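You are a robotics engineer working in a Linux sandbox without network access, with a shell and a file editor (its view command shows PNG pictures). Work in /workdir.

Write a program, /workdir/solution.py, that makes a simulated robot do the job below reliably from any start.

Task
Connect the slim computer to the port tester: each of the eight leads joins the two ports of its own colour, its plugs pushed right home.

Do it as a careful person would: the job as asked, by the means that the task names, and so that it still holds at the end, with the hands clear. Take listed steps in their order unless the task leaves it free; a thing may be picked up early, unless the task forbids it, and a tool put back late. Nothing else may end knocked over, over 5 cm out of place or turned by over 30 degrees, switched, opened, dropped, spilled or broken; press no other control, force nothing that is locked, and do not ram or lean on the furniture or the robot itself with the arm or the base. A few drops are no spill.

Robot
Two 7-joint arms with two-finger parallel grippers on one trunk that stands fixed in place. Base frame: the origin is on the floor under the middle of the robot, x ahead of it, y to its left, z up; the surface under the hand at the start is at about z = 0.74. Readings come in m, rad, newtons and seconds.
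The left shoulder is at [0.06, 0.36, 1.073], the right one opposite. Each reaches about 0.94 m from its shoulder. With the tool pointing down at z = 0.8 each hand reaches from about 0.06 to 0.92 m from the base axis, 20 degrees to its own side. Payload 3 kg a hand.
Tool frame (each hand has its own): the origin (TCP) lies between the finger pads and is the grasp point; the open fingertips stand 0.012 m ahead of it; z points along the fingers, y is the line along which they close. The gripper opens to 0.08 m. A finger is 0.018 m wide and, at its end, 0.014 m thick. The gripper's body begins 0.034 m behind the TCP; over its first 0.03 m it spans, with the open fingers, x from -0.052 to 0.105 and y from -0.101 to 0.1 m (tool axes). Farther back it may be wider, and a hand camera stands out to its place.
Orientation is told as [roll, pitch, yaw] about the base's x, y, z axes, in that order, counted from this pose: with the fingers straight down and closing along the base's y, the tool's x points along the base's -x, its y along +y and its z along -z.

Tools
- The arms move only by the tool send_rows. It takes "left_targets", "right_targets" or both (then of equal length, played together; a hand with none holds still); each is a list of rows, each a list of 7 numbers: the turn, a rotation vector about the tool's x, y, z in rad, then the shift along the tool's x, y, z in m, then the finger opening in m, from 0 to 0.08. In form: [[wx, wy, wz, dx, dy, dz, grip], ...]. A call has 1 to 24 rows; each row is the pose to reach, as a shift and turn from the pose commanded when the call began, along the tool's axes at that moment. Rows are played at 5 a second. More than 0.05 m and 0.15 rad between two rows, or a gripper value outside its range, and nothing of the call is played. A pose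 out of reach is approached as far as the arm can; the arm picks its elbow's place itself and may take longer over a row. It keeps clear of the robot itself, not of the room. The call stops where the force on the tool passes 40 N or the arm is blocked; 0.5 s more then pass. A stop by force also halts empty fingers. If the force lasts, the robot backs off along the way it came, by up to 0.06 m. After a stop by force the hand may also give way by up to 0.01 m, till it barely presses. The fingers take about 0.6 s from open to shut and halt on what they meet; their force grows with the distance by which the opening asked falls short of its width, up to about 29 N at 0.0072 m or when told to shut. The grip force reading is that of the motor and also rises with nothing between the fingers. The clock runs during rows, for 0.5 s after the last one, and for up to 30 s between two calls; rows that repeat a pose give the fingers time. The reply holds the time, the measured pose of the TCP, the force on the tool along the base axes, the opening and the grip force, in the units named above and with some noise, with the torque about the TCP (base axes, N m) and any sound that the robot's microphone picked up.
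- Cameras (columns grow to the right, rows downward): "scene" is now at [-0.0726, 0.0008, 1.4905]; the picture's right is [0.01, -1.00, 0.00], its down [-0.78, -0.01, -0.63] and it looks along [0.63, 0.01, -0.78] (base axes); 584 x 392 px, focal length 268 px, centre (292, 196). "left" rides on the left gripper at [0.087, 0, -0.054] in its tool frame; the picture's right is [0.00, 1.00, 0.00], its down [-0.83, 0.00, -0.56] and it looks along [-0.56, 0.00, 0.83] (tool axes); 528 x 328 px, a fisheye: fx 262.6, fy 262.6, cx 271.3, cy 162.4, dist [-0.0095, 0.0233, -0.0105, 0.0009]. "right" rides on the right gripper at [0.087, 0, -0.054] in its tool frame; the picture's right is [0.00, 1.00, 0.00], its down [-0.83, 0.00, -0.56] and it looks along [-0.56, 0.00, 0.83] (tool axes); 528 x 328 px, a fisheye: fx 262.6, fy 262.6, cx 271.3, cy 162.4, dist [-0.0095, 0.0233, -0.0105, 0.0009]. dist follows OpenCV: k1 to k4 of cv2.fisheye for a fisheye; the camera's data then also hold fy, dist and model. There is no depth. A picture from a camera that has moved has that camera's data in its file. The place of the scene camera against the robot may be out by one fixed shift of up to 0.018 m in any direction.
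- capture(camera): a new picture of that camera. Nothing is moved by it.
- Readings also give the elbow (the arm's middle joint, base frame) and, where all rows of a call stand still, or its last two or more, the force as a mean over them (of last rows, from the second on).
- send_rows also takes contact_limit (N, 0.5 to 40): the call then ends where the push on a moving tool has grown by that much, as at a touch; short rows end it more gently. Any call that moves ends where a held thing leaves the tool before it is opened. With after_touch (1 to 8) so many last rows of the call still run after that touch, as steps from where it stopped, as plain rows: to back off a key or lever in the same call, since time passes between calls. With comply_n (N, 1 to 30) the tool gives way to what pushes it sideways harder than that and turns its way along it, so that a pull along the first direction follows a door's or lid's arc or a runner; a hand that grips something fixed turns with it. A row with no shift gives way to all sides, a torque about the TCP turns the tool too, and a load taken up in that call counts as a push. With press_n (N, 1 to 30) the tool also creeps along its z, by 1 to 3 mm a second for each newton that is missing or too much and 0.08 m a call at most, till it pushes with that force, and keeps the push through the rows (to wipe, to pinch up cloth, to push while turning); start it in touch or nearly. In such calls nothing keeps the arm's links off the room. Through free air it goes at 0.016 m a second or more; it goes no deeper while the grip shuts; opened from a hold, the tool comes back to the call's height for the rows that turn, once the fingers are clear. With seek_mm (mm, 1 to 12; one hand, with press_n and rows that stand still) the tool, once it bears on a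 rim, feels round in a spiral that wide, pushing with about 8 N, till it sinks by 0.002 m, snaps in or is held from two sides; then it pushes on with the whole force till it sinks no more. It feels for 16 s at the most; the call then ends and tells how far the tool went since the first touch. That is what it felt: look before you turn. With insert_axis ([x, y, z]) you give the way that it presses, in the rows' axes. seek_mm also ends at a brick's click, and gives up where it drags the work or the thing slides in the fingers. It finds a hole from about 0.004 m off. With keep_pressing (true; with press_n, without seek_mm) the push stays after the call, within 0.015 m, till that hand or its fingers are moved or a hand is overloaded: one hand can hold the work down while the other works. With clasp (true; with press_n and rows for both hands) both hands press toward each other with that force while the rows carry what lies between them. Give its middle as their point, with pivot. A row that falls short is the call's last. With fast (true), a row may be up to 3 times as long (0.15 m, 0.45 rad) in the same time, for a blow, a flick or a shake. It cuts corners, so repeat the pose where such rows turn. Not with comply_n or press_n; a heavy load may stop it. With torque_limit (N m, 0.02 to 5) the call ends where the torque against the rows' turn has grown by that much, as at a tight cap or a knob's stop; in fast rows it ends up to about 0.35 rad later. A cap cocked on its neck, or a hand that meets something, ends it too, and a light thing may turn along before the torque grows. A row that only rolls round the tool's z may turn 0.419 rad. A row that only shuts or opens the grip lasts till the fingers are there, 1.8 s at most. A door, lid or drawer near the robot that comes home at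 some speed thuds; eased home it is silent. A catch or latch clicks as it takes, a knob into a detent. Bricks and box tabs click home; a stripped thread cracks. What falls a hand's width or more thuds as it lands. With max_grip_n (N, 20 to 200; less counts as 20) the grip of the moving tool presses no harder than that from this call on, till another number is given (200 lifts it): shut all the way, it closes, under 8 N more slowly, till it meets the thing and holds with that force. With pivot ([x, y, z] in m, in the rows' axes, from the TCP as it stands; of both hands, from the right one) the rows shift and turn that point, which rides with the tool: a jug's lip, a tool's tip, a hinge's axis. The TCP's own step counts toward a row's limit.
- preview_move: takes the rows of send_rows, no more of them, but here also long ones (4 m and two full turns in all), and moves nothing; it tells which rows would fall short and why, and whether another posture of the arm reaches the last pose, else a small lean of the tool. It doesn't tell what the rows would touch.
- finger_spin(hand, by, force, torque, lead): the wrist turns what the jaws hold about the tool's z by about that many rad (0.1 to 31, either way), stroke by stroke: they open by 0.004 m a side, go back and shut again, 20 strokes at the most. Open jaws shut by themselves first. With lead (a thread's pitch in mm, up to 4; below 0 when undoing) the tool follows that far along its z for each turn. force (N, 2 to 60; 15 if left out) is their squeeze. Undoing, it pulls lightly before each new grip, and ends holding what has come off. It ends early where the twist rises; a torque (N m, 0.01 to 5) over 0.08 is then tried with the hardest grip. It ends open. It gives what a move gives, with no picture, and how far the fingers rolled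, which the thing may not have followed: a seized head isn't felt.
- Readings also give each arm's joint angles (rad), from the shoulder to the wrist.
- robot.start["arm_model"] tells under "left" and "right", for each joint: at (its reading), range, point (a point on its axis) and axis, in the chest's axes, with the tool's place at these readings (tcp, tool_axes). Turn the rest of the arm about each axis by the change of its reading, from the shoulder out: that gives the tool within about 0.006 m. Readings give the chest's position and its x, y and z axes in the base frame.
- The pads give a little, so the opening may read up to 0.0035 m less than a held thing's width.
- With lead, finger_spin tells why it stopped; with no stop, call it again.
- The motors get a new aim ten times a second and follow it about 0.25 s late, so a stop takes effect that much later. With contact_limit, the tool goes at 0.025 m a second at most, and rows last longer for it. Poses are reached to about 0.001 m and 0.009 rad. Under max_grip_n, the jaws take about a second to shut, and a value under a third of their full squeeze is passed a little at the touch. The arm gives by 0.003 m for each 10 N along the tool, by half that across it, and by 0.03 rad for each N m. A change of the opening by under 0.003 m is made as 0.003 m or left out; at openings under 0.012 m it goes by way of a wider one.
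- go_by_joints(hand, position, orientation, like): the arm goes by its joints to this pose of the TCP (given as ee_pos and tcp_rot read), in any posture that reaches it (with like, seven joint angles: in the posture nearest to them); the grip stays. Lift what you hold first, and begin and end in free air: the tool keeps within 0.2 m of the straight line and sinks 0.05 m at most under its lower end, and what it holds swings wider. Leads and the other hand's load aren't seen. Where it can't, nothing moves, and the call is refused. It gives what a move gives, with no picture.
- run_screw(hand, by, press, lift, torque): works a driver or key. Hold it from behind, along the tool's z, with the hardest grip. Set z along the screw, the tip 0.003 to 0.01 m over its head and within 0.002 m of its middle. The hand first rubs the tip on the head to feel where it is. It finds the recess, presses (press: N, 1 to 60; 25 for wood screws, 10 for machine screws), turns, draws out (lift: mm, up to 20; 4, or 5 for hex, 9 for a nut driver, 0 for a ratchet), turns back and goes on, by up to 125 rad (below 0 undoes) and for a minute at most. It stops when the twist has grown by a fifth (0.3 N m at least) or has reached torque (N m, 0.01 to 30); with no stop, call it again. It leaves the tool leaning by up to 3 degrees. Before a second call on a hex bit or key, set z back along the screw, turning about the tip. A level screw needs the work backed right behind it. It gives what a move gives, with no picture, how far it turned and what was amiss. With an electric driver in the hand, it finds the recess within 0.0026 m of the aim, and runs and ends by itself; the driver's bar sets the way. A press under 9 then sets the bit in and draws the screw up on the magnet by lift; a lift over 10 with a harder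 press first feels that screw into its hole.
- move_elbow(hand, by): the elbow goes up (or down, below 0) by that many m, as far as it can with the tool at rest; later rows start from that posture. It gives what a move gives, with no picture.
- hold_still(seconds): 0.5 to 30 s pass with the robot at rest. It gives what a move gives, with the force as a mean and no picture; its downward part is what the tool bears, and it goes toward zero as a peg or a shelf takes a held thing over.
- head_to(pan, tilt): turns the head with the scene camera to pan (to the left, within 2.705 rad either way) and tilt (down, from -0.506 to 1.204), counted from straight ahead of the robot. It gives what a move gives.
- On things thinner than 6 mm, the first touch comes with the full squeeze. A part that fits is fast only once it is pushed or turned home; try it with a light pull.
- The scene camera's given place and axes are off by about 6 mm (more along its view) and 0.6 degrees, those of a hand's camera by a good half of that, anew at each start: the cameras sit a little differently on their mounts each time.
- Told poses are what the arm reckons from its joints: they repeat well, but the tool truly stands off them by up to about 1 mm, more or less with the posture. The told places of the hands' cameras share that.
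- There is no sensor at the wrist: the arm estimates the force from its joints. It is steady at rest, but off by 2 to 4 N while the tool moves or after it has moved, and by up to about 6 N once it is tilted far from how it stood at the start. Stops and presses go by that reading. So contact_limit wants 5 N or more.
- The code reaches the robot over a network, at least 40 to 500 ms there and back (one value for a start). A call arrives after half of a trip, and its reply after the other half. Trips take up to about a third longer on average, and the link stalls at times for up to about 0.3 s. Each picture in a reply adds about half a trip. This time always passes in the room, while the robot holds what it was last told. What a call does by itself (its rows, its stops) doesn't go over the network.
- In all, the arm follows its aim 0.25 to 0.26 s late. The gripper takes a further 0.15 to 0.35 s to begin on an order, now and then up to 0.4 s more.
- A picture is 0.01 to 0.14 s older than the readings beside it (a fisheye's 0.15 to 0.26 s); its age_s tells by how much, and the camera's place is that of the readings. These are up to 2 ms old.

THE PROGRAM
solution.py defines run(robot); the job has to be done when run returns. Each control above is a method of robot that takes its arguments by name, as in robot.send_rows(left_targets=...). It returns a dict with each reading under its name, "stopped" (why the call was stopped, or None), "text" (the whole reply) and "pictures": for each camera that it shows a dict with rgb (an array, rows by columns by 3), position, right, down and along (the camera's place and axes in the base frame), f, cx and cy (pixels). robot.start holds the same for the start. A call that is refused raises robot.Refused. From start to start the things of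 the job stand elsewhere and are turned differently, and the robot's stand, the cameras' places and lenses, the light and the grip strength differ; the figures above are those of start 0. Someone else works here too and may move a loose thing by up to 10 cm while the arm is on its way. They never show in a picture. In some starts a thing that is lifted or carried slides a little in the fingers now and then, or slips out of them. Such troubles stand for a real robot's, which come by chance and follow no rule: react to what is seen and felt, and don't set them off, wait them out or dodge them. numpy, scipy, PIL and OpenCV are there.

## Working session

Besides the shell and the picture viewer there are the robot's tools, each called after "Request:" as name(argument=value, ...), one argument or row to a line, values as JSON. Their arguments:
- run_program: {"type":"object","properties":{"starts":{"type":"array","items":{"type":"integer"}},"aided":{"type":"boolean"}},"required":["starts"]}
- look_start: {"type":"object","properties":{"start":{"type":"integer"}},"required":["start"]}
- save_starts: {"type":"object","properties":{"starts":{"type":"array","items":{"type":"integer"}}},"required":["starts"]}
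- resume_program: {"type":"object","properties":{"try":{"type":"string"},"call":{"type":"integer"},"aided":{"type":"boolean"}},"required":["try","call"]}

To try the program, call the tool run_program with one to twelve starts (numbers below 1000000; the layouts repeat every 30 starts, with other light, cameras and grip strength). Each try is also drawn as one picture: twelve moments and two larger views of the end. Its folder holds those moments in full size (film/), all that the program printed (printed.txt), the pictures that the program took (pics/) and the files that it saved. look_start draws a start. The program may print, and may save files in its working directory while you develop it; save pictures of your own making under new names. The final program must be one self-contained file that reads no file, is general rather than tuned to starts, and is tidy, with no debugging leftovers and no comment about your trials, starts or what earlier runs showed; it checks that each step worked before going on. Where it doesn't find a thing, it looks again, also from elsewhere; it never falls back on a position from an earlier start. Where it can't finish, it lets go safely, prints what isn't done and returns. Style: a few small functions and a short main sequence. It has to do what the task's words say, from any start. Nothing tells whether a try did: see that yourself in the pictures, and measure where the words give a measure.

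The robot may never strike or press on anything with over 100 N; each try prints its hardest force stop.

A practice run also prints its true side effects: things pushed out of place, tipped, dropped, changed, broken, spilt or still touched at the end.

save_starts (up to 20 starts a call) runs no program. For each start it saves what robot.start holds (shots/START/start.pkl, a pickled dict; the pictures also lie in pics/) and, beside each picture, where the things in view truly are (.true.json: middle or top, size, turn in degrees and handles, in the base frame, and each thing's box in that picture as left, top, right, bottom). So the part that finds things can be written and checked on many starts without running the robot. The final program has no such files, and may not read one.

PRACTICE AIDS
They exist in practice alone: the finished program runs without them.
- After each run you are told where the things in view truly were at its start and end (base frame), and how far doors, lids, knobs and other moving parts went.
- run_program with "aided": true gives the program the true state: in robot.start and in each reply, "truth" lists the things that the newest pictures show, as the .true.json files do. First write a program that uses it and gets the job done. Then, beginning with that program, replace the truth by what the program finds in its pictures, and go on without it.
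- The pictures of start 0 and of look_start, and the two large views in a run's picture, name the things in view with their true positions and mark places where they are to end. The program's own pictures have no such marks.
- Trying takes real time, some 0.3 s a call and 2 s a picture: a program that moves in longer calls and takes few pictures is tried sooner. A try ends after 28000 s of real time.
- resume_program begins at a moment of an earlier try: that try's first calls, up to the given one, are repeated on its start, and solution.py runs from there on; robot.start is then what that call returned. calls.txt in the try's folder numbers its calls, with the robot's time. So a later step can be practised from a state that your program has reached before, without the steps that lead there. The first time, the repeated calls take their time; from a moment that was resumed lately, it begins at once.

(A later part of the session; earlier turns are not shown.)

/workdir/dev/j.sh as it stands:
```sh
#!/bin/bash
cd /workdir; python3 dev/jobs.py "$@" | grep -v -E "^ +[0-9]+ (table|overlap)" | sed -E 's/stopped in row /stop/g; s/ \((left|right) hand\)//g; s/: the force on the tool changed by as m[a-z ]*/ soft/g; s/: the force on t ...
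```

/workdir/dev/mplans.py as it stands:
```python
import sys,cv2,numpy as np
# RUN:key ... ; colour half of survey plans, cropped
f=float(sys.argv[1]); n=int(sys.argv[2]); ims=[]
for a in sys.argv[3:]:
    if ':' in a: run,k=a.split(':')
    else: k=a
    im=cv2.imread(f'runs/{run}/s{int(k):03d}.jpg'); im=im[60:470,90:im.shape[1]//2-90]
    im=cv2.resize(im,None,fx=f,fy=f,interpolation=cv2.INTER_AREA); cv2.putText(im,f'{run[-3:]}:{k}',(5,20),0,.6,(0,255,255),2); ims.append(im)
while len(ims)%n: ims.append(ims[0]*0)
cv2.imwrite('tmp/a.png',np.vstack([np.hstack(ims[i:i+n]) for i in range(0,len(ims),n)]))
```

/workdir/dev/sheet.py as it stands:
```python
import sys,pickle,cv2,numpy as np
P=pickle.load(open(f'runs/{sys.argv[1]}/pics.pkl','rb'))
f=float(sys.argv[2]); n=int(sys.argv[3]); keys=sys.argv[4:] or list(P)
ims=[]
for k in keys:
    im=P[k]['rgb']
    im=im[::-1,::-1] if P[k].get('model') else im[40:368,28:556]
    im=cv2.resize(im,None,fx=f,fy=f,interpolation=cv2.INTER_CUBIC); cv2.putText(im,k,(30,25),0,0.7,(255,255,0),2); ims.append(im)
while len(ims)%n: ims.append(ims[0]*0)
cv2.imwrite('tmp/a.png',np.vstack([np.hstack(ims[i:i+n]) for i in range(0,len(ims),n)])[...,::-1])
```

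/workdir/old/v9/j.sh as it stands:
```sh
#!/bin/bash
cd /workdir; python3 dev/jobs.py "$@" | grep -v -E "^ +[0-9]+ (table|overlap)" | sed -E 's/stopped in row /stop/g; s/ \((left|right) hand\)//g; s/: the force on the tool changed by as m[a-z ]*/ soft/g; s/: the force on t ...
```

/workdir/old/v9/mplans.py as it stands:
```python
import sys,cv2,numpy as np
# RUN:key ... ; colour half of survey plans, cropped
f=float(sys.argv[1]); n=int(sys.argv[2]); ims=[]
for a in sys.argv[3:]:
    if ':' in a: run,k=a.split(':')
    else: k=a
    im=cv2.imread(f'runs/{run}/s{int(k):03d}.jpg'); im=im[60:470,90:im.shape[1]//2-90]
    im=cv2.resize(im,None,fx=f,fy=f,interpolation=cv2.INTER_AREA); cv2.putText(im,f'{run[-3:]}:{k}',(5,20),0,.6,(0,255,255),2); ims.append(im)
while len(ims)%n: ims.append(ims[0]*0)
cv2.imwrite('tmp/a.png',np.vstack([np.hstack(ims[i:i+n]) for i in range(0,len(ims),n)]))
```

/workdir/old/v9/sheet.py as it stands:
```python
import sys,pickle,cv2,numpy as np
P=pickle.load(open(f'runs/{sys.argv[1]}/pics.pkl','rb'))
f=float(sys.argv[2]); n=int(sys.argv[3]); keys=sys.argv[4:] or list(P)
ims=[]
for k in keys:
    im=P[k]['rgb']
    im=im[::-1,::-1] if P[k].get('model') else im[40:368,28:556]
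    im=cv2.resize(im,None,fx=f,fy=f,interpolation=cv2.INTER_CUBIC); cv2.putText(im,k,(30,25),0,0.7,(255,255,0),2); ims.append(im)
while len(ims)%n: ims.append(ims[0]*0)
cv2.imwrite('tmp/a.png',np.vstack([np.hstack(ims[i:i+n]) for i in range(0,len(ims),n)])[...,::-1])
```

Request:
run_program(
  starts=[42,44,45,46,47,181,183,184,188,189],
)

```text
start 42: the program ran to its end; ended at 2863 s after 1115 calls; force stops 0; side effects: none; picture: runs/044_start42/film.png
truly, at the start (base frame, m): black test lead middle [0.485, 0.062, 0.742]; black test plug middle [0.481, 0.365, 0.746], turned 1.0 degrees; black test plug middle [0.489, -0.242, 0.746], turned -179.0 degrees; red test lead middle [0.561, 0.184, 0.742]; red test plug middle [0.54, 0.486, 0.745], turned 4.0 degrees; red test plug middle [0.583, -0.118, 0.745], turned -176.0 degrees; blue test lead middle [0.673, 0.065, 0.743]; blue test plug middle [0.668, 0.367, 0.744], turned 1.0 degrees; blue test plug middle [0.677, -0.236, 0.744], turned -179.0 degrees; white test lead middle [0.507, 0.162, 0.742]; white test plug middle [0.492, 0.464, 0.744], turned 3.0 degrees; white test plug middle [0.523, -0.14, 0.744], turned -177.0 degrees; yellow test lead middle [0.649, 0.136, 0.742]; yellow test plug middle [0.661, 0.439, 0.746], turned -2.0 degrees; yellow test plug middle [0.637, -0.166, 0.746], turned 178.0 degrees; green test lead middle [0.732, 0.234, 0.742]
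truly, at the end (base frame, m): black test lead middle [0.617, 0.189, 0.76]; black test plug middle [0.739, 0.385, 0.782], turned -85.0 degrees; black test plug middle [0.755, 0.053, 0.782], turned -95.0 degrees; red test lead middle [0.617, 0.173, 0.756]; red test plug middle [0.742, 0.355, 0.782], turned -86.0 degrees; red test plug middle [0.75, -0.006, 0.782], turned -95.0 degrees; blue test lead middle [0.657, 0.134, 0.769]; blue test plug middle [0.744, 0.324, 0.782], turned -83.0 degrees; blue test plug middle [0.758, 0.083, 0.782], turned -96.0 degrees; white test lead middle [0.617, 0.131, 0.759]; white test plug middle [0.746, 0.295, 0.782], turned -86.0 degrees; white test plug middle [0.745, -0.066, 0.782], turned -95.0 degrees; yellow test lead middle [0.635, 0.134, 0.756]; yellow test plug middle [0.751, 0.265, 0.782], turned -86.0 degrees; yellow test plug middle [0.756, 0.023, 0.782], turned -95.0 degrees; green test lead middle [0.654, 0.102, 0.762]

start 44: the program ran to its end; ended at 1042 s after 640 calls; force stops 0; side effects: none; picture: runs/044_start44/film.png
truly, at the start (base frame, m): black test lead middle [0.364, 0.033, 0.744]; black test plug middle [0.341, 0.332, 0.746], turned -11.0 degrees; black test plug middle [0.413, -0.265, 0.746], turned -171.0 degrees; red test lead middle [0.428, 0.1, 0.742]; red test plug middle [0.428, 0.403, 0.745], turned 0.0 degrees; red test plug middle [0.428, -0.202, 0.745], turned -180.0 degrees; blue test lead middle [0.533, 0.148, 0.743]; blue test plug middle [0.566, 0.448, 0.744], turned -5.0 degrees; blue test plug middle [0.479, -0.148, 0.75], turned 161.0 degrees; white test lead middle [0.366, 0.131, 0.742]; white test plug middle [0.37, 0.433, 0.744], turned -1.0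 degrees; white test plug middle [0.358, -0.171, 0.744], turned 179.0 degrees; yellow test lead middle [0.498, -0.042, 0.743]; yellow test plug middle [0.46, 0.259, 0.746], turned 6.0 degrees; yellow test plug middle [0.538, -0.343, 0.746], turned -173.0 degrees; green test lead middle [0.549, 0.108, 0.743]
truly, at the end (base frame, m): black test lead middle [0.461, 0.11, 0.76]; black test plug middle [0.573, 0.318, 0.782], turned -82.0 degrees; black test plug middle [0.593, -0.01, 0.782], turned -94.0 degrees; red test lead middle [0.462, 0.094, 0.758]; red test plug middle [0.578, 0.288, 0.782], turned -82.0 degrees; red test plug middle [0.588, -0.07, 0.782], turned -95.0 degrees; blue test lead middle [0.482, 0.088, 0.757]; blue test plug middle [0.582, 0.259, 0.782], turned -82.0 degrees; blue test plug middle [0.596, 0.019, 0.782], turned -92.0 degrees; white test lead middle [0.453, 0.042, 0.758]; white test plug middle [0.587, 0.229, 0.782], turned -81.0 degrees; white test plug middle [0.584, -0.129, 0.782], turned -95.0 degrees; yellow test lead middle [0.473, 0.04, 0.755]; yellow test plug middle [0.594, 0.2, 0.782], turned -82.0 degrees; yellow test plug middle [0.594, -0.04, 0.782], turned -96.0 degrees; green test lead middle [0.48, 0.025, 0.755]

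start 45: the program ran to its end; ended at 1310 s after 790 calls; force stops 0; side effects: none; picture: runs/044_start45/film.png
truly, at the start (base frame, m): black test lead middle [0.393, 0.012, 0.743]; black test plug middle [0.373, 0.308, 0.746], turned -12.0 degrees; black test plug middle [0.418, -0.284, 0.746], turned -171.0 degrees; red test lead middle [0.442, 0.11, 0.742]; red test plug middle [0.45, 0.412, 0.745], turned -2.0 degrees; red test plug middle [0.433, -0.193, 0.745], turned 178.0 degrees; blue test lead middle [0.507, 0.034, 0.742]; blue test plug middle [0.512, 0.336, 0.744], turned -1.0 degrees; blue test plug middle [0.502, -0.269, 0.744], turned 179.0 degrees; white test lead middle [0.345, 0.133, 0.742]; white test plug middle [0.339, 0.436, 0.744], turned 0.0 degrees; white test plug middle [0.354, -0.169, 0.744], turned -179.0 degrees; yellow test lead middle [0.453, 0.004, 0.742]; yellow test plug middle [0.466, 0.307, 0.746], turned -7.0 degrees; yellow test plug middle [0.453, -0.299, 0.746], turned -180.0 degrees; green test lead middle [0.594, 0.109, 0.742]
truly, at the end (base frame, m): black test lead middle [0.481, 0.135, 0.757]; black test plug middle [0.596, -0.004, 0.782], turned -86.0 degrees; red test lead middle [0.483, 0.096, 0.756]; red test plug middle [0.599, -0.064, 0.782], turned -85.0 degrees; blue test lead middle [0.496, 0.078, 0.757]; blue test plug middle [0.609, 0.265, 0.782], turned -90.0 degrees; blue test plug middle [0.595, 0.026, 0.782], turned -86.0 degrees; white test lead middle [0.481, 0.061, 0.759]; white test plug middle [0.61, 0.236, 0.782], turned -90.0 degrees; white test plug middle [0.603, -0.123, 0.782], turned -87.0 degrees; yellow test lead middle [0.486, 0.044, 0.759]; yellow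 test plug middle [0.613, 0.205, 0.782], turned -90.0 degrees; yellow test plug middle [0.601, -0.033, 0.782], turned -87.0 degrees; green test lead middle [0.513, -0.026, 0.754]; green test plug middle [0.612, 0.175, 0.782], turned -90.0 degrees; green test plug middle [0.608, -0.183, 0.782], turned -87.0 degrees

start 46: the program ran to its end; ended at 1923 s after 972 calls; force stops 0; side effects: none; picture: runs/044_start46/film.png
truly, at the start (base frame, m): black test lead middle [0.53, 0.08, 0.742]; black test plug middle [0.544, 0.383, 0.746], turned -3.0 degrees; black test plug middle [0.516, -0.224, 0.746], turned 177.0 degrees; red test lead middle [0.624, 0.075, 0.742]; red test plug middle [0.626, 0.377, 0.745], turned 0.0 degrees; red test plug middle [0.622, -0.228, 0.745], turned 180.0 degrees; blue test lead middle [0.737, 0.033, 0.742]; blue test plug middle [0.724, 0.335, 0.744], turned 3.0 degrees; blue test plug middle [0.752, -0.27, 0.744], turned -177.0 degrees; white test lead middle [0.58, 0.087, 0.742]; white test plug middle [0.585, 0.389, 0.744], turned -2.0 degrees; white test plug middle [0.575, -0.216, 0.744], turned 179.0 degrees; yellow test lead middle [0.67, 0.002, 0.742]; yellow test plug middle [0.66, 0.306, 0.746], turned 2.0 degrees; yellow test plug middle [0.679, -0.301, 0.746], turned -178.0 degrees; green test lead middle [0.796, 0.114, 0.742]
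truly, at the end (base frame, m): black test lead middle [0.678, 0.08, 0.758]; black test plug middle [0.81, 0.278, 0.786], turned -89.0 degrees; black test plug middle [0.79, -0.058, 0.782], turned -86.0 degrees; red test lead middle [0.68, 0.057, 0.755]; red test plug middle [0.81, 0.248, 0.786], turned -89.0 degrees; red test plug middle [0.793, -0.117, 0.782], turned -88.0 degrees; blue test lead middle [0.706, 0.047, 0.76]; blue test plug middle [0.81, 0.218, 0.786], turned -90.0 degrees; blue test plug middle [0.79, -0.027, 0.782], turned -87.0 degrees; white test lead middle [0.677, 0.013, 0.759]; white test plug middle [0.81, 0.188, 0.786], turned -90.0 degrees; white test plug middle [0.795, -0.177, 0.782], turned -88.0 degrees; yellow test lead middle [0.675, 0.012, 0.753]; yellow test plug middle [0.813, 0.158, 0.786], turned -90.0 degrees; yellow test plug middle [0.795, -0.087, 0.782], turned -87.0 degrees; green test lead middle [0.772, 0.123, 0.744]

start 47: the program ran to its end; ended at 4221 s after 2170 calls; force stops 2, the hardest at 41 N; side effects: pt unit was pushed out of place; pt tester was pushed out of place; picture: runs/044_start47/film.png
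truly, at the start (base frame, m): black test lead middle [0.521, -0.089, 0.745]; black test plug middle [0.688, 0.12, 0.747], turned -75.0 degrees; black test plug middle [0.489, -0.379, 0.746], turned -180.0 degrees; red test lead middle [0.578, -0.012, 0.742]; red test plug middle [0.58, 0.29, 0.745], turned 0.0 degrees; red test plug middle [0.564, -0.314, 0.745], turned 173.0 degrees; blue test lead middle [0.663, -0.099, 0.742]; blue test plug middle [0.675, 0.203, 0.744], turned -2.0 degrees; blue test plug middle [0.651, -0.402, 0.744], turned 178.0 degrees; white test lead middle [0.493, 0.033, 0.742]; white test plug middle [0.48, 0.335, 0.744], turned 0.0 degrees; white test plug middle [0.505, -0.27, 0.744], turned -178.0 degrees; yellow test lead middle [0.593, -0.077, 0.742]; yellow test plug middle [0.604, 0.226, 0.746], turned -2.0 degrees; yellow test plug middle [0.584, -0.38, 0.746], turned -180.0 degrees; green test lead middle [0.709, 0.019, 0.742]
truly, at the end (base frame, m): black test lead middle [0.509, 0.162, 0.77]; black test plug middle [0.527, 0.248, 0.746], turned 104.0 degrees; black test plug middle [0.487, -0.023, 0.748], turned -133.0 degrees; red test lead middle [0.618, 0.372, 0.776]; red test plug middle [0.796, 0.462, 0.813], turned -159.0 degrees; red test plug middle [0.624, 0.211, 0.782], turned 180.0 degrees; blue test lead middle [0.691, 0.361, 0.771]; blue test plug middle [0.767, 0.453, 0.812], turned -156.0 degrees; blue test plug middle [0.67, 0.21, 0.757], turned -138.0 degrees; white test lead middle [0.462, -0.102, 0.747]; white test plug middle [0.465, 0.191, 0.744], turned 178.0 degrees; white test plug middle [0.477, -0.383, 0.744], turned 20.0 degrees; yellow test lead middle [0.581, 0.351, 0.778]; yellow test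 plug middle [0.712, 0.43, 0.812], turned -159.0 degrees; yellow test plug middle [0.652, 0.207, 0.782], turned -174.0 degrees; green test lead middle [0.54, 0.344, 0.761]

start 181: the program ran to its end; ended at 1343 s after 789 calls; force stops 0; side effects: none; picture: runs/044_start181/film.png
truly, at the start (base frame, m): black test lead middle [0.495, 0.061, 0.743]; black test plug middle [0.48, 0.364, 0.746], turned 1.0 degrees; black test plug middle [0.505, -0.24, 0.746], turned -176.0 degrees; red test lead middle [0.559, 0.169, 0.742]; red test plug middle [0.548, 0.471, 0.745], turned 2.0 degrees; red test plug middle [0.572, -0.133, 0.745], turned -178.0 degrees; blue test lead middle [0.672, 0.026, 0.742]; blue test plug middle [0.667, 0.328, 0.744], turned 1.0 degrees; blue test plug middle [0.677, -0.276, 0.744], turned -179.0 degrees; white test lead middle [0.515, 0.132, 0.745]; white test plug middle [0.498, 0.432, 0.744], turned 1.0 degrees; white test plug middle [0.594, -0.151, 0.751], turned -151.0 degrees; yellow test lead middle [0.604, -0.022, 0.742]; yellow test plug middle [0.602, 0.282, 0.746], turned 0.0 degrees; yellow test plug middle [0.605, -0.325, 0.746], turned -180.0 degrees; green test lead middle [0.737, 0.115, 0.742]
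truly, at the end (base frame, m): black test lead middle [0.627, 0.153, 0.759]; black test plug middle [0.76, 0.331, 0.782], turned -90.0 degrees; black test plug middle [0.759, -0.005, 0.782], turned -90.0 degrees; red test lead middle [0.629, 0.117, 0.758]; red test plug middle [0.76, 0.3, 0.782], turned -89.0 degrees; red test plug middle [0.76, -0.064, 0.782], turned -91.0 degrees; blue test lead middle [0.679, 0.072, 0.756]; blue test plug middle [0.76, 0.27, 0.782], turned -90.0 degrees; blue test plug middle [0.759, 0.025, 0.782], turned -90.0 degrees; white test lead middle [0.632, 0.068, 0.761]; white test plug middle [0.76, 0.241, 0.782], turned -90.0 degrees; white test plug middle [0.76, -0.125, 0.782], turned -90.0 degrees; yellow test lead middle [0.643, 0.048, 0.755]; yellow test plug middle [0.763, 0.21, 0.782], turned -90.0 degrees; yellow test plug middle [0.762, -0.035, 0.782], turned -88.0 degrees; green test lead middle [0.661, 0.031, 0.756]

start 183: the program ran to its end; ended at 1332 s after 747 calls; force stops 1, the hardest at 40 N; side effects: none; picture: runs/044_start183/film.png
truly, at the start (base frame, m): black test lead middle [0.474, -0.029, 0.743]; black test plug middle [0.496, 0.27, 0.746], turned -1.0 degrees; black test plug middle [0.485, -0.329, 0.746], turned -178.0 degrees; red test lead middle [0.577, -0.012, 0.742]; red test plug middle [0.581, 0.291, 0.745], turned -1.0 degrees; red test plug middle [0.573, -0.314, 0.745], turned 179.0 degrees; blue test lead middle [0.654, -0.047, 0.742]; blue test plug middle [0.66, 0.255, 0.744], turned -1.0 degrees; blue test plug middle [0.649, -0.35, 0.744], turned 179.0 degrees; white test lead middle [0.489, 0.009, 0.742]; white test plug middle [0.465, 0.31,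 0.744], turned 6.0 degrees; white test plug middle [0.514, -0.292, 0.744], turned -180.0 degrees; yellow test lead middle [0.693, -0.13, 0.742]; yellow test plug middle [0.729, 0.171, 0.746], turned -7.0 degrees; yellow test plug middle [0.657, -0.431, 0.746], turned 173.0 degrees; green test lead middle [0.749, -0.051, 0.742]
truly, at the end (base frame, m): black test lead middle [0.622, 0.036, 0.76]; black test plug middle [0.759, 0.225, 0.782], turned -91.0 degrees; black test plug middle [0.742, -0.098, 0.782], turned -89.0 degrees; red test lead middle [0.627, -0.001, 0.756]; red test plug middle [0.76, 0.195, 0.782], turned -89.0 degrees; red test plug middle [0.744, -0.158, 0.782], turned -88.0 degrees; blue test lead middle [0.643, -0.009, 0.757]; blue test plug middle [0.76, 0.165, 0.782], turned -90.0 degrees; blue test plug middle [0.741, -0.068, 0.782], turned -88.0 degrees; white test lead middle [0.62, -0.034, 0.762]; white test plug middle [0.759, 0.135, 0.782], turned -90.0 degrees; white test plug middle [0.746, -0.218, 0.782], turned -88.0 degrees; yellow test lead middle [0.661, -0.056, 0.755]; yellow test plug middle [0.762, 0.105, 0.782], turned -91.0 degrees; yellow test plug middle [0.746, -0.128, 0.782], turned -88.0 degrees; green test lead middle [0.633, -0.076, 0.757]

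start 184: the program ran to its end; ended at 3369 s after 1474 calls; force stops 0; side effects: pt tester was pushed out of place; picture: runs/044_start184/film.png
truly, at the start (base frame, m): black test lead middle [0.348, 0.062, 0.743]; black test plug middle [0.386, 0.362, 0.746], turned -5.0 degrees; black test plug middle [0.325, -0.24, 0.746], turned 174.0 degrees; red test lead middle [0.419, 0.159, 0.742]; red test plug middle [0.403, 0.461, 0.745], turned 3.0 degrees; red test plug middle [0.435, -0.143, 0.745], turned -177.0 degrees; blue test lead middle [0.533, 0.063, 0.743]; blue test plug middle [0.523, 0.363, 0.744], turned 0.0 degrees; blue test plug middle [0.532, -0.238, 0.744], turned -179.0 degrees; white test lead middle [0.365, 0.166, 0.742]; white test plug middle [0.361, 0.468, 0.744], turned 1.0 degrees; white test plug middle [0.367, -0.136, 0.744], turned -179.0 degrees; yellow test lead middle [0.463, 0.03, 0.742]; yellow test plug middle [0.463, 0.333, 0.746], turned 0.0 degrees; yellow test plug middle [0.463, -0.274, 0.746], turned -180.0 degrees; green test lead middle [0.547, 0.177, 0.742]
truly, at the end (base frame, m): black test lead middle [0.56, 0.417, 0.819]; black test plug middle [0.634, 0.565, 0.813], turned 34.0 degrees; black test plug middle [0.68, 0.181, 0.783], turned 4.0 degrees; red test lead middle [0.537, 0.431, 0.815]; red test plug middle [0.609, 0.551, 0.812], turned -154.0 degrees; red test plug middle [0.621, 0.18, 0.782], turned -178.0 degrees; blue test lead middle [0.557, 0.393, 0.816]; blue test plug middle [0.581, 0.538, 0.812], turned -154.0 degrees; blue test plug middle [0.709, 0.18, 0.782], turned -174.0 degrees; white test lead middle [0.473, 0.411, 0.784]; white test plug middle [0.555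, 0.524, 0.813], turned -154.0 degrees; white test plug middle [0.561, 0.18, 0.782], turned -179.0 degrees; yellow test lead middle [0.523, 0.373, 0.819]; yellow test plug middle [0.529, 0.509, 0.812], turned -154.0 degrees; yellow test plug middle [0.651, 0.177, 0.782], turned -179.0 degrees; green test lead middle [0.475, 0.434, 0.835]

start 188: the program ran to its end; ended at 1363 s after 767 calls; force stops 0; side effects: none; picture: runs/044_start188/film.png
truly, at the start (base frame, m): black test lead middle [0.496, 0.045, 0.744]; black test plug middle [0.493, 0.346, 0.746], turned 6.0 degrees; black test plug middle [0.487, -0.254, 0.746], turned -175.0 degrees; red test lead middle [0.562, 0.148, 0.742]; red test plug middle [0.538, 0.449, 0.745], turned 5.0 degrees; red test plug middle [0.586, -0.154, 0.745], turned -175.0 degrees; blue test lead middle [0.666, 0.109, 0.742]; blue test plug middle [0.678, 0.411, 0.744], turned -2.0 degrees; blue test plug middle [0.654, -0.194, 0.744], turned 178.0 degrees; white test lead middle [0.498, 0.123, 0.743]; white test plug middle [0.479, 0.422, 0.744], turned -3.0 degrees; white test plug middle [0.509, -0.176, 0.744], turned 175.0 degrees; yellow test lead middle [0.694, -0.041, 0.743]; yellow test plug middle [0.727, 0.259, 0.746], turned -12.0 degrees; yellow test plug middle [0.664, -0.342, 0.746], turned 174.0 degrees; green test lead middle [0.701, 0.175, 0.743]
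truly, at the end (base frame, m): black test lead middle [0.622, 0.117, 0.764]; black test plug middle [0.738, 0.33, 0.782], turned -86.0 degrees; black test plug middle [0.736, -0.007, 0.782], turned -85.0 degrees; red test lead middle [0.62, 0.124, 0.756]; red test plug middle [0.74, 0.3, 0.782], turned -87.0 degrees; red test plug middle [0.742, -0.067, 0.782], turned -87.0 degrees; blue test lead middle [0.643, 0.111, 0.755]; blue test plug middle [0.742, 0.27, 0.782], turned -87.0 degrees; blue test plug middle [0.735, 0.022, 0.782], turned -84.0 degrees; white test lead middle [0.623, 0.075, 0.761]; white test plug middle [0.744, 0.24, 0.782], turned -87.0 degrees; white test plug middle [0.746, -0.126, 0.782], turned -88.0 degrees; yellow test lead middle [0.656, 0.011, 0.758]; yellow test plug middle [0.748, 0.21, 0.782], turned -86.0 degrees; yellow test plug middle [0.742, -0.038, 0.782], turned -84.0 degrees; green test lead middle [0.637, 0.016, 0.756]

start 189: the program ran to its end; ended at 1169 s after 678 calls; force stops 0; side effects: none; picture: runs/044_start189/film.png
truly, at the start (base frame, m): black test lead middle [0.474, 0.053, 0.742]; black test plug middle [0.465, 0.357, 0.746], turned 2.0 degrees; black test plug middle [0.483, -0.251, 0.746], turned -178.0 degrees; red test lead middle [0.617, 0.057, 0.743]; red test plug middle [0.583, 0.357, 0.745], turned 6.0 degrees; red test plug middle [0.645, -0.243, 0.745], turned -174.0 degrees; blue test lead middle [0.688, 0.01, 0.742]; blue test plug middle [0.666, 0.312, 0.744], turned 5.0 degrees; blue test plug middle [0.711, -0.291, 0.744], turned -176.0 degrees; white test lead middle [0.503, 0.123, 0.742]; white test plug middle [0.493, 0.425, 0.744], turned 2.0 degrees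; white test plug middle [0.513, -0.18, 0.744], turned -178.0 degrees; yellow test lead middle [0.621, -0.011, 0.742]; yellow test plug middle [0.62, 0.29, 0.746], turned 1.0 degrees; yellow test plug middle [0.621, -0.313, 0.746], turned -180.0 degrees; green test lead middle [0.695, 0.157, 0.743]
truly, at the end (base frame, m): black test lead middle [0.591, 0.145, 0.759]; black test plug middle [0.712, 0.331, 0.782], turned -89.0 degrees; black test plug middle [0.739, -0.001, 0.782], turned -88.0 degrees; red test lead middle [0.611, 0.092, 0.754]; red test plug middle [0.713, 0.302, 0.782], turned -89.0 degrees; red test plug middle [0.741, -0.061, 0.781], turned -87.0 degrees; blue test lead middle [0.651, 0.081, 0.755]; blue test plug middle [0.713, 0.271, 0.782], turned -89.0 degrees; blue test plug middle [0.739, 0.029, 0.782], turned -88.0 degrees; white test lead middle [0.599, 0.06, 0.759]; white test plug middle [0.714, 0.242, 0.782], turned -89.0 degrees; white test plug middle [0.743, -0.121, 0.782], turned -89.0 degrees; yellow test lead middle [0.622, 0.046, 0.757]; yellow test plug middle [0.717, 0.212, 0.782], turned -89.0 degrees; yellow test plug middle [0.744, -0.03, 0.782], turned -88.0 degrees; green test lead middle [0.644, 0.042, 0.758]
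```

```bash
cd /workdir; W=230 dev/j.sh 044_start184 | head -24; W=230 dev/j.sh 044_start47 | head -24; grep -E "overlap|shoved|box " runs/044_start184/log.txt | head -24 | cut -c1-150
```

```text
== 044_start184
   20 left 5.4 blaredbluwhiyelgrepinora [0.6222 0.2201 0.781 0.0008 0.0037 -0.0001] 0.18 [1. 1. 1. 1. 1. 1. 1. 1.]
   39 right 5.3 blublayelredpinwhioragre [0.5995 -0.0764 0.7864 -0.0002 0.0294 0.0592] 0.14 [1. 1. 0.9 0.9 1. 0.7 1. 1.]
 <stop17 soft>
   52 shoved [-14.8 4.1 -1.4] [-1.9 -3.1 1.]
 BOXr208[20.9, 2.8, 0.1, -25.7]
 <stop9 soft>
   62 shoved [-22.9 -0.4 -0.3] [-0.4 0.7 0.6]
 <stop9 soft>
   72 shoved [-23.1 -0.7 -0.2] [-2.3 -1.5 -0.2]
 BOXr202[1.8, 1.6, -0.1, -11.5]
80 p34 Rora move 1.3: fit0.83 move(1.3 b21 p0.17) w8.5 <stop4 soft> put
103 p40 Lblu move 1.45: fit0.89 move(1.48 b1 p0.17) w14.9 put
126 p46 Rblu rake 1.8: fit0.88 rake len0.042
149 p54 Rgre rake 1.8: fit0.83 rake len0.052
171 p62 Lpin rake 1.8: fit0.8 rake len0.042
193 p70 Lora comb 3.36: len0.125
211 p76 Lora rake 3.8: fit0.83 rake len0.064
232 p84 Rgre insert 1.0: fit0.81 insert(1.52 b14) dn1.2 w8.5
241 p86 Lgre insert 0.0: fit0.82 insert(0.18 b21) w8.5 e0.6/0.119 OK2.0 e-1.5/0.044 ~ OK0.8
300 p94 Lora insert 0.0: fit0.82 insert(0.0 b21) w8.5
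309 p96 Rora insert 0.0: fit0.83 insert(0.0 b21) w8.7 <stop2 soft> TAUT <stop2 soft> TAUT put <stop5 soft> TAUT put
348 p106 Lpin insert 1.02: fit0.55 NOWAY
365 p112 Lora insert 0.8: fit0.82 insert(0.8 b21) w8.5
== 044_start47
   20 left 5.0 blaredbluwhiyelgrepinora [0.7646 0.1257 0.7814 0.0011 -0.0005 0.0041] 0.14 [1. 1. 1. 0.7 1. 1. 1. 1.]
   39 right 4.3 blublayelredpinwhioragre [0.7482 -0.1724 0.7817 0.0014 0.0063 -0.0467] 0.16 [1. 1. 0.9 0.9 1. 0.4 0.9 1.]
50 p22 Rora rake 1.8: fit0.84 rake len0.032
72 p30 Lblu move 2.0: fit0.89 move(2.0 b23) w15.3 put
96 p37 Rgre rake 3.8: fit0.82 rake len0.087
118 p45 Lbla insert 0.0: fit0.88 insert(0.0 b25) w10.8
128 p47 Rbla insert 0.0: fit0.87 insert(0.0 b25) w11.1 e-0.6/0.039 OK1.2 e1.9/0.005 OK-0.0
180 p55 Lblu insert 1.0: fit0.77 insert(1.0 b23) dn1.2 w15.0
189 p57 Rblu insert 0.0: fit0.9 insert(0.0 b23) w15.3 e-1.2/-0.256 e0.1/-0.001 ~ OK-0.6 <stop14 soft> regrip 0.0084 regrip2 0.0084 w15.5 <stop22 soft> TAUT put BOXl175[-13.1, -27.3, -0.1, 177.8]
261 p72 Lgre move 1.4: fit0.82 move(1.4 b21 p0.34) w8.8 put
290 p82 Lblu insert 0.83: fit0.84 roll1.6 move(2.03 b19) w8.4 put
319 p93 Lblu insert 1.6: fit0.87 roll1.6 insert(2.41 b27) w8.4 regrip 0.0153 regrip2 0.0153 w15.3 e0.2/-0.004 ~ OK1.0
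377 p103 Rora insert 1.0: fit0.83 insert(1.0 b21) w8.7
387 p105 Lora insert 0.0: fit0.84 insert(0.0 b21) w8.7 e0.7/0.057 ~ OK-0.3 e-0.2/0.058 ~ x-4.0 ~ x-5.5 x-12.8 ~ x-5.2 ~ x-5.2 regrip 0.0088 regrip2 0.0088 w9.1 e-0.8/0.048 ~ x-4.7 ~ x-4.6 x-12.1 ~ x-4.3 ~ x-4.4 regrip 0.0088 regri
708 p134 Lora insert 1.8: fit0.8 up[0.0, 4.9] insert(1.8 b21) w9.0 <pop | stop9: the force on the tool changed by a> TAUT regrip 0.0091 regrip2 0.0091 w9.0 e-3.1/0.012 ~ x-1.5 ~ x-1.3 ~ x-1.4 ~ x-1.1 ~ x-1.2 regrip 0.0088 regrip2 
1005 p174 Lora move 1.2: fit0.34 up[6.3, 6.1] NOWAY
1027 p184 Lbla insert 1.8: fit0.82 up[3.9, 2.5] insert(1.8 b25) w10.6 e0.3/0.0 x5.6 regrip 0.0112 regrip2 0.0111 w10.6 BOXl139[4.0, 2.1, -0.2, -34.9] e-1.5/0.098 OK3.8
1108 p198 Lora move 3.0: fit0.46 up[9.7, 9.5] move(2.96 b2 p-0.11) w8.8 <stop10 soft> TAUT <stop13 soft> put
1141 p209 Lora insert 3.4: NOWAY
1161 p219 Lora insert 4.26: NOWAY
1181 p229 Lora tug 5.01: <stop12 soft> tug 0.0034
1206 p235 Lora move 6.56: fit0.44 up[2.6, 5.1] move(5.4 b21) w8.7 put <stop7 soft> TAUT <stop2 soft> TAUT <stop3 soft> TAUT <pop, pop> BOXl168[-2.6, -2.0, -0.0, 23.9] [seat left black None] [seat right black None]
1260 p253 Lbla move 1.32: fit0.85 up[6.2, 8.8] move(1.58 b32) w10.6 put
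[49 t=79 p22] box left 165 [-0.  -0.3 -0.1 -2.3 -2.  -1.4] 0.79
[49 t=79 p22] box right 204 [-0.5 -0.1  0.1  1.5 -0.7 -0.1] 0.84
[49 t=79 p22] overlap left [-18.7 -27.2  -0.9  10. ]
[49 t=79 p22] overlap right [21.4 20.   4.6 30. ]
[52 t=92 p22] shoved [-14.8   4.1  -1.4] [-1.9 -3.1  1. ]
[59 t=101 p26] box left 160 [0.  0.2 0.3 1.4 0.1 1. ] 0.75
[59 t=101 p26] box right 208 [ 20.9   2.8   0.1  -0.4  -4.8 -25.7] 0.79
[59 t=101 p26] overlap left [-18.5 -28.5  -0.7  10. ]
[59 t=101 p26] overlap right [ 8.3 -4.5  4.  18.3]
[62 t=113 p26] shoved [-22.9  -0.4  -0.3] [-0.4  0.7  0.6]
[69 t=120 p30] box left 149 [ 0.  -0.1 -0.2 -0.5  1.1 -0.4] 0.8
[69 t=120 p30] box right 197 [ 1.2  1.2  0.2  1.3 -0.2 -8.5] 0.79
[69 t=120 p30] overlap left [-17.3 -25.9  -0.8  10. ]
[69 t=120 p30] overlap right [ 9.  -7.8  4.3 19. ]
[72 t=131 p30] shoved [-23.1  -0.7  -0.2] [-2.3 -1.5 -0.2]
[79 t=138 p34] box left 157 [ 0.1 -0.1 -0.3 -2.5 -0.8 -1.1] 0.8
[79 t=138 p34] box right 202 [  1.8   1.6  -0.1   1.1  -0.2 -11.5] 0.78
[79 t=138 p34] overlap left [-18.5 -27.1  -0.9  10. ]
[79 t=138 p34] overlap right [  6.8 -12.2   4.2  16.8]
[102 t=201 p40] box left 156 [-0.1  0.2  0.   2.8  0.3  1.2] 0.81
[102 t=201 p40] box right 200 [-1.   1.   0.   1.1 -0.2 -7.2] 0.77
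[102 t=201 p40] overlap left [-18.6 -28.7  -1.2  10. ]
[102 t=201 p40] overlap right [-21.6 -12.2   4.3  10. ]
[125 t=271 p46] box left 164 [-0.1  0.   0.5 -0.5  0.5 -0.5] 0.8
```

View /workdir/runs/044_start184/film.png

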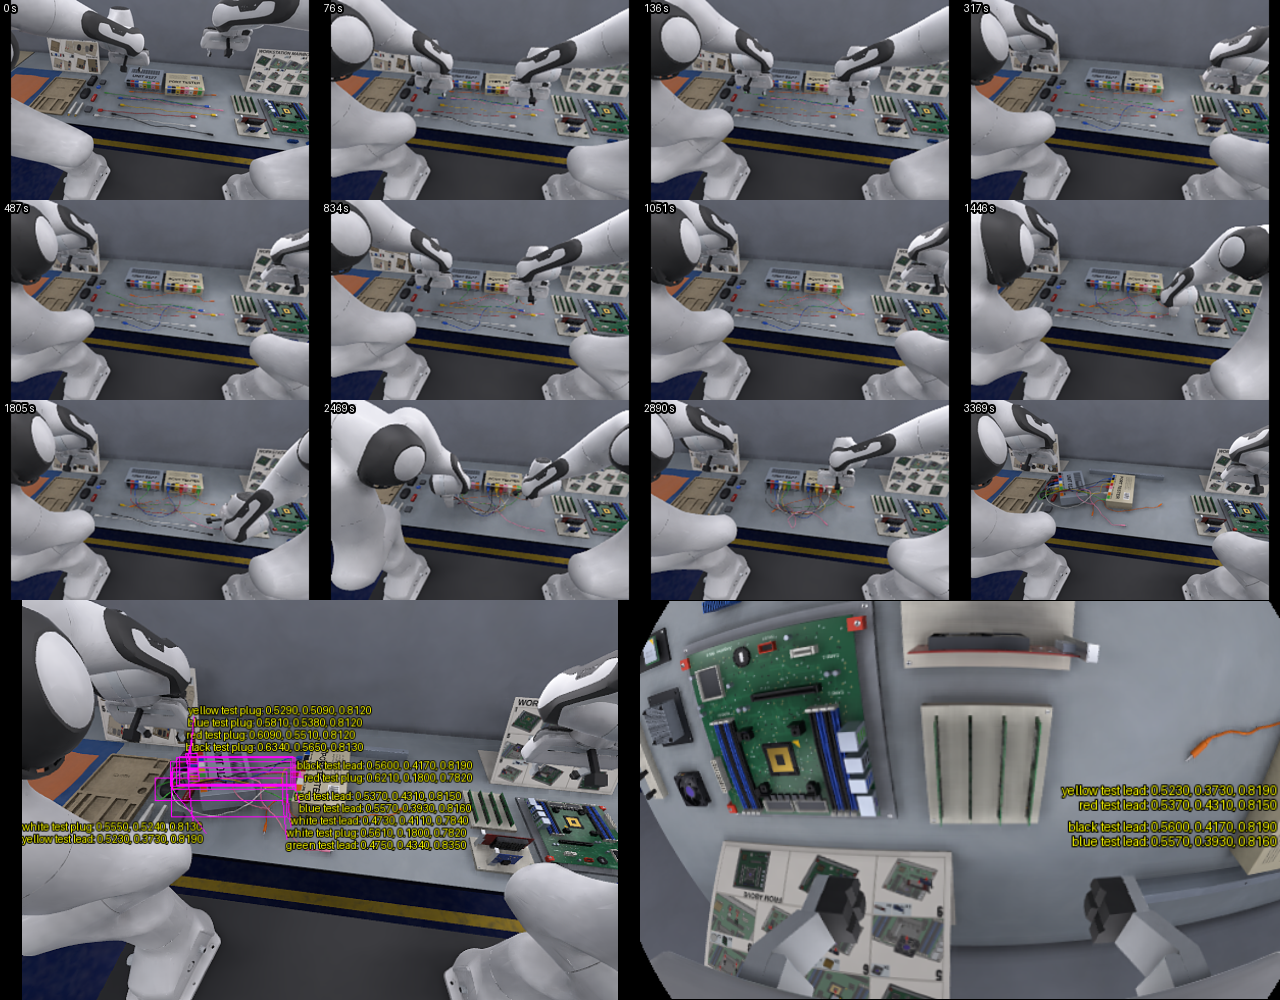

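```bash
cd /workdir; W=260 dev/j.sh 044_start184 | tail -n +24 | cut -c1-260; tail -32 runs/044_start184/log.txt | cut -c1-170
```

```text
365 p112 Lora insert 0.8: fit0.82 insert(0.8 b21) w8.5
374 p114 Rora insert 0.8: fit0.84 rake len0.049 <stop2 soft> TAUT <stop10 soft> put
405 p123 Lpin insert 1.84: fit0.51 move(3.06 b25) w8.9
430 p129 Lora rake 1.87: fit0.81 rake len0.087
452 p137 Lora move 1.23: fit0.83 move(1.23 b17) w8.5 <stop2 soft> TAUT put
484 p148 Rblu insert 1.0: fit0.84 insert(1.0 b23) w14.9
494 p150 Lblu insert 0.0: fit0.86 insert(0.0 b23) w15.1 e0.8/-0.008 x-7.7 x-7.9 x-7.0 x-7.1 ~ OK2.2 e0.5/0.005 OK0.1
585 p166 Lora insert 1.63: fit0.82 insert(1.63 b17) w8.5
594 p168 Rora insert 1.6: fit0.84 insert(1.6 b21) w8.5 <stop5 soft> TAUT <stop3 soft> TAUT <stop16 soft> put <stop5 soft> TAUT put
637 p182 Rora move 2.0: fit0.83 up[-0.3, 2.4] move(2.01 b21) w8.5 put
666 p192 Lpin comb 3.16: len0.06
691 p202 Lred insert 0.21: fit0.91 insert(0.22 b39) r5.6 w5.6
702 p204 Rred insert 0.16: fit0.9 insert(0.0 b23) w19.1 e-1.3/0.001 OK0.7 e-0.5/-0.003 OK0.3
761 p216 Rpin move 2.32: fit0.8 up[1.8, 5.7] move(2.26 b25) w8.5 put
791 p226 Rpin move 2.0: fit0.8 move(2.0 b21) w8.5 put
821 p236 Ryel insert 0.27: fit0.89 insert(0.29 b37) r6.0 w6.0
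833 p238 Lyel insert 0.0: fit0.87 insert(0.0 b21) w14.1 e-0.2/0.006 OK0.5 e-0.9/-0.005 OK0.1
898 p250 Rwhi insert 0.71: fit0.83 insert(0.71 b39) r5.6 w5.6
909 p252 Lwhi insert 0.21: fit0.86 insert(0.21 b39) r5.6 w5.6 e0.2/0.01 OK0.4 e-0.1/-0.002 OK1.0
972 p264 Rbla insert 1.0: fit0.86 insert(1.0 b25) w10.5
982 p266 Lbla insert 0.21: fit0.88 insert(0.21 b41) r5.7 w5.7 e-0.1/0.167 OK0.4 e-1.3/0.116 OK0.9
1043 p278 Lpin insert 2.6: fit0.35 up[4.7, 5.3] move(3.8 b21) w0.0
1074 p289 Lora move 2.16: fit0.83 move(2.65 b1) w8.5 <stop3 soft> TAUT put
1107 p300 Lora insert 2.4: fit0.84 insert(2.56 b14) w8.7
1118 p302 Rora insert 2.4: fit0.84 insert(2.52 b28) w8.5 <stop6 soft> TAUT <stop2 soft> TAUT put <stop3 soft> TAUT put
1163 p316 Rora tug 2.66: tug 0.0025 <stop18 soft> TAUT
1189 p327 Rora move 2.8: fit0.83 up[0.2, 2.6] move(2.8 b21) w8.7 <stop5 soft> TAUT put
1221 p338 Lpin insert 3.69: fit0.31 up[3.6, 5.4] move(4.6 b21) w0.0
1253 p349 Lpin tug 3.64: tug 0.0022
1283 p359 Rpin tug 2.66: tug 0.0022
1314 p369 Rpin comb 2.12: len0.04
1339 p379 Rpin move 2.8: fit0.81 move(2.8 b21) w8.7 put
1368 p389 Rpin move 3.73: fit0.81 move(3.73 b17 p0.17) w8.5 put
1398 p399 Lora move 2.89: fit0.84 move(3.03 b1) w8.5 <stop3 soft> TAUT put BOXr115[-0.6, 0.4, -3.6, 3.2]
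1431 p410 Lpin comb 3.92: len0.045 <stop7 soft> TAUT <stop3 soft> TAUT <stop2 soft> TAUT <stop3 soft> TAUT BOXl7[-129.4, 76.7, -0.4, -750.4] BOXl2[-159.5, -120.7, -0.9, -502.3] BOXl3[-39.8, 20.1, -4.7, -610.4] BOXl7[-38.3, 22.8, 1.8, -701.3] BOXl2[-56.2, -80.7
   1471 Stopped: The box on the left is lost from sight.
   1474 Not plugged in on the left: pink, orange
   1474 Not plugged in on the right: pink, orange
[1408 t=3234 p401] took left orange 0.0085 [ 0.0007 -0.0085  0.003   0.    ] [ 0.4 -2.1  2.1]
[1410 t=3238 p401]    reply: stopped in row 3 (left hand): the force on the tool changed by as much as was asked; the commanded pose now lies on the row's line, as far al
[1410 t=3238 p401] TAUT left [0.417 0.251 0.784] [ 0.393  0.244  0.803 -0.003  0.012 -3.843] [  7.  -11.5  -1.7]
[1413 t=3243 p402] put [ 0.3776  0.2752  0.754   0.     -0.      1.5708] [-26.4 -19.7  -0.3  -5.8   7.6 874.2] 0.0085
[1418 t=3270 p402] CHECKPOINT 1418 [([-0.00061, -0.000331, -0.004275, -0.00497, -0.000366, -0.00181], [0.622481, 0.220118, 0.781093, -0.000498, 0.005962, -0.001401], ['bl
[1424 t=3277 p406] box left 120 [ 0.1  0.  -0.2 -1.2 -0.  -1. ] 0.85
[1424 t=3277 p406] box right 115 [-0.6  0.4 -3.6  1.7 -2.1  3.2] 0.8
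[1430 t=3285 p410] overlap left [-124.2   39.5   -0.9   30. ]
[1430 t=3285 p410] overlap right [  -5.9 -107.7    0.2   10. ]
[1430 t=3285 p410]   end pink left 1.14 [-0.12  0.15  1.46] comb 3.92
[1430 t=3285 p410]   end pink right 1.48 [-0.292 -0.094 -2.313] tug 4.11
[1430 t=3285 p410]   end orange left 1.34 [-0.228  0.173  2.43 ] insert 3.2
[1430 t=3285 p410]   end orange right 1.47 [-0.025 -0.388 -1.343] insert 3.2
[1431 t=3292 p410] JOB left pink comb 3.92
[1435 t=3299 p410] rake down [ 0.2 -0.3  0.2  2.  -5.  -0.6] [ 0.9 -1.7  2.4] 0.045
[1441 t=3312 p412]    reply: stopped in row 7 (left hand): the force on the tool changed by as much as was asked; the commanded pose now lies on the row's line, as far al
[1441 t=3312 p412] TAUT left [0.466 0.16  0.769] [ 0.467  0.159  0.876 -0.005 -0.009 -0.007] [ 4.4 -3.  -2.1]
[1445 t=3318 p413]    reply: stopped in row 3 (left hand): the force on the tool changed by as much as was asked; the commanded pose now lies on the row's line, as far al
[1445 t=3318 p413] TAUT left [0.467 0.16  0.85 ] [ 0.467  0.159  0.88  -0.014 -0.009 -0.012] [ 5.7 -5.2 -3.2]
[1449 t=3323 p414]    reply: stopped in row 2 (left hand): the force on the tool changed by as much as was asked; the commanded pose now lies on the row's line, as far al
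[1449 t=3323 p414] TAUT left [0.467 0.159 0.873] [ 0.468  0.16   0.889 -0.007 -0.012 -0.012] [ 8.5 -2.8 -4.4]
[1453 t=3331 p415]    reply: stopped in row 3 (left hand): the force on the tool changed by as much as was asked; the commanded pose now lies on the row's line, as far al
[1453 t=3331 p415] TAUT left [0.468 0.159 0.885] [ 0.468  0.154  0.923 -0.054 -0.018 -0.035] [ 6.1 -8.1 -5.7]
[1456 t=3335 p416] CHECKPOINT 1456 [([-0.00061, -0.000331, -0.004275, -0.00497, -0.000366, -0.00181], [0.622551, 0.220122, 0.780894, -0.001726, 0.005951, -0.002422], ['bl
[1462 t=3341 p420] box left 7 [-129.4   76.7   -0.4    3.4   -1.  -750.4] 0.17
[1465 t=3349 p421] box left 2 [-159.5 -120.7   -0.9   -0.2    0.4 -502.3] 0.08
[1467 t=3353 p422] box left 3 [ -39.8   20.1   -4.7   -4.5    1.5 -610.4] 0.15
[1469 t=3357 p423] box left 7 [ -38.3   22.8    1.8   -1.     1.5 -701.3] 0.1
[1471 t=3361 p424] box left 2 [ -56.2  -80.7    0.2    0.6   -0.5 -720.8] 0.12
[1471 t=3361 p424] Stopped: The box on the left is lost from sight.
[1474 t=3369 p424] Not plugged in on the left: pink, orange
[1474 t=3369 p424] Not plugged in on the right: pink, orange
```

```bash
cd /workdir; python3 dev/sheet.py 044_start184 1.0 3 410 411 412 413 414 415; cp tmp/a.png tmp/b.png; python3 dev/mplans.py 0.9 2 044_start184:22 34 46 94 112 410
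```

```text
(no output)
```

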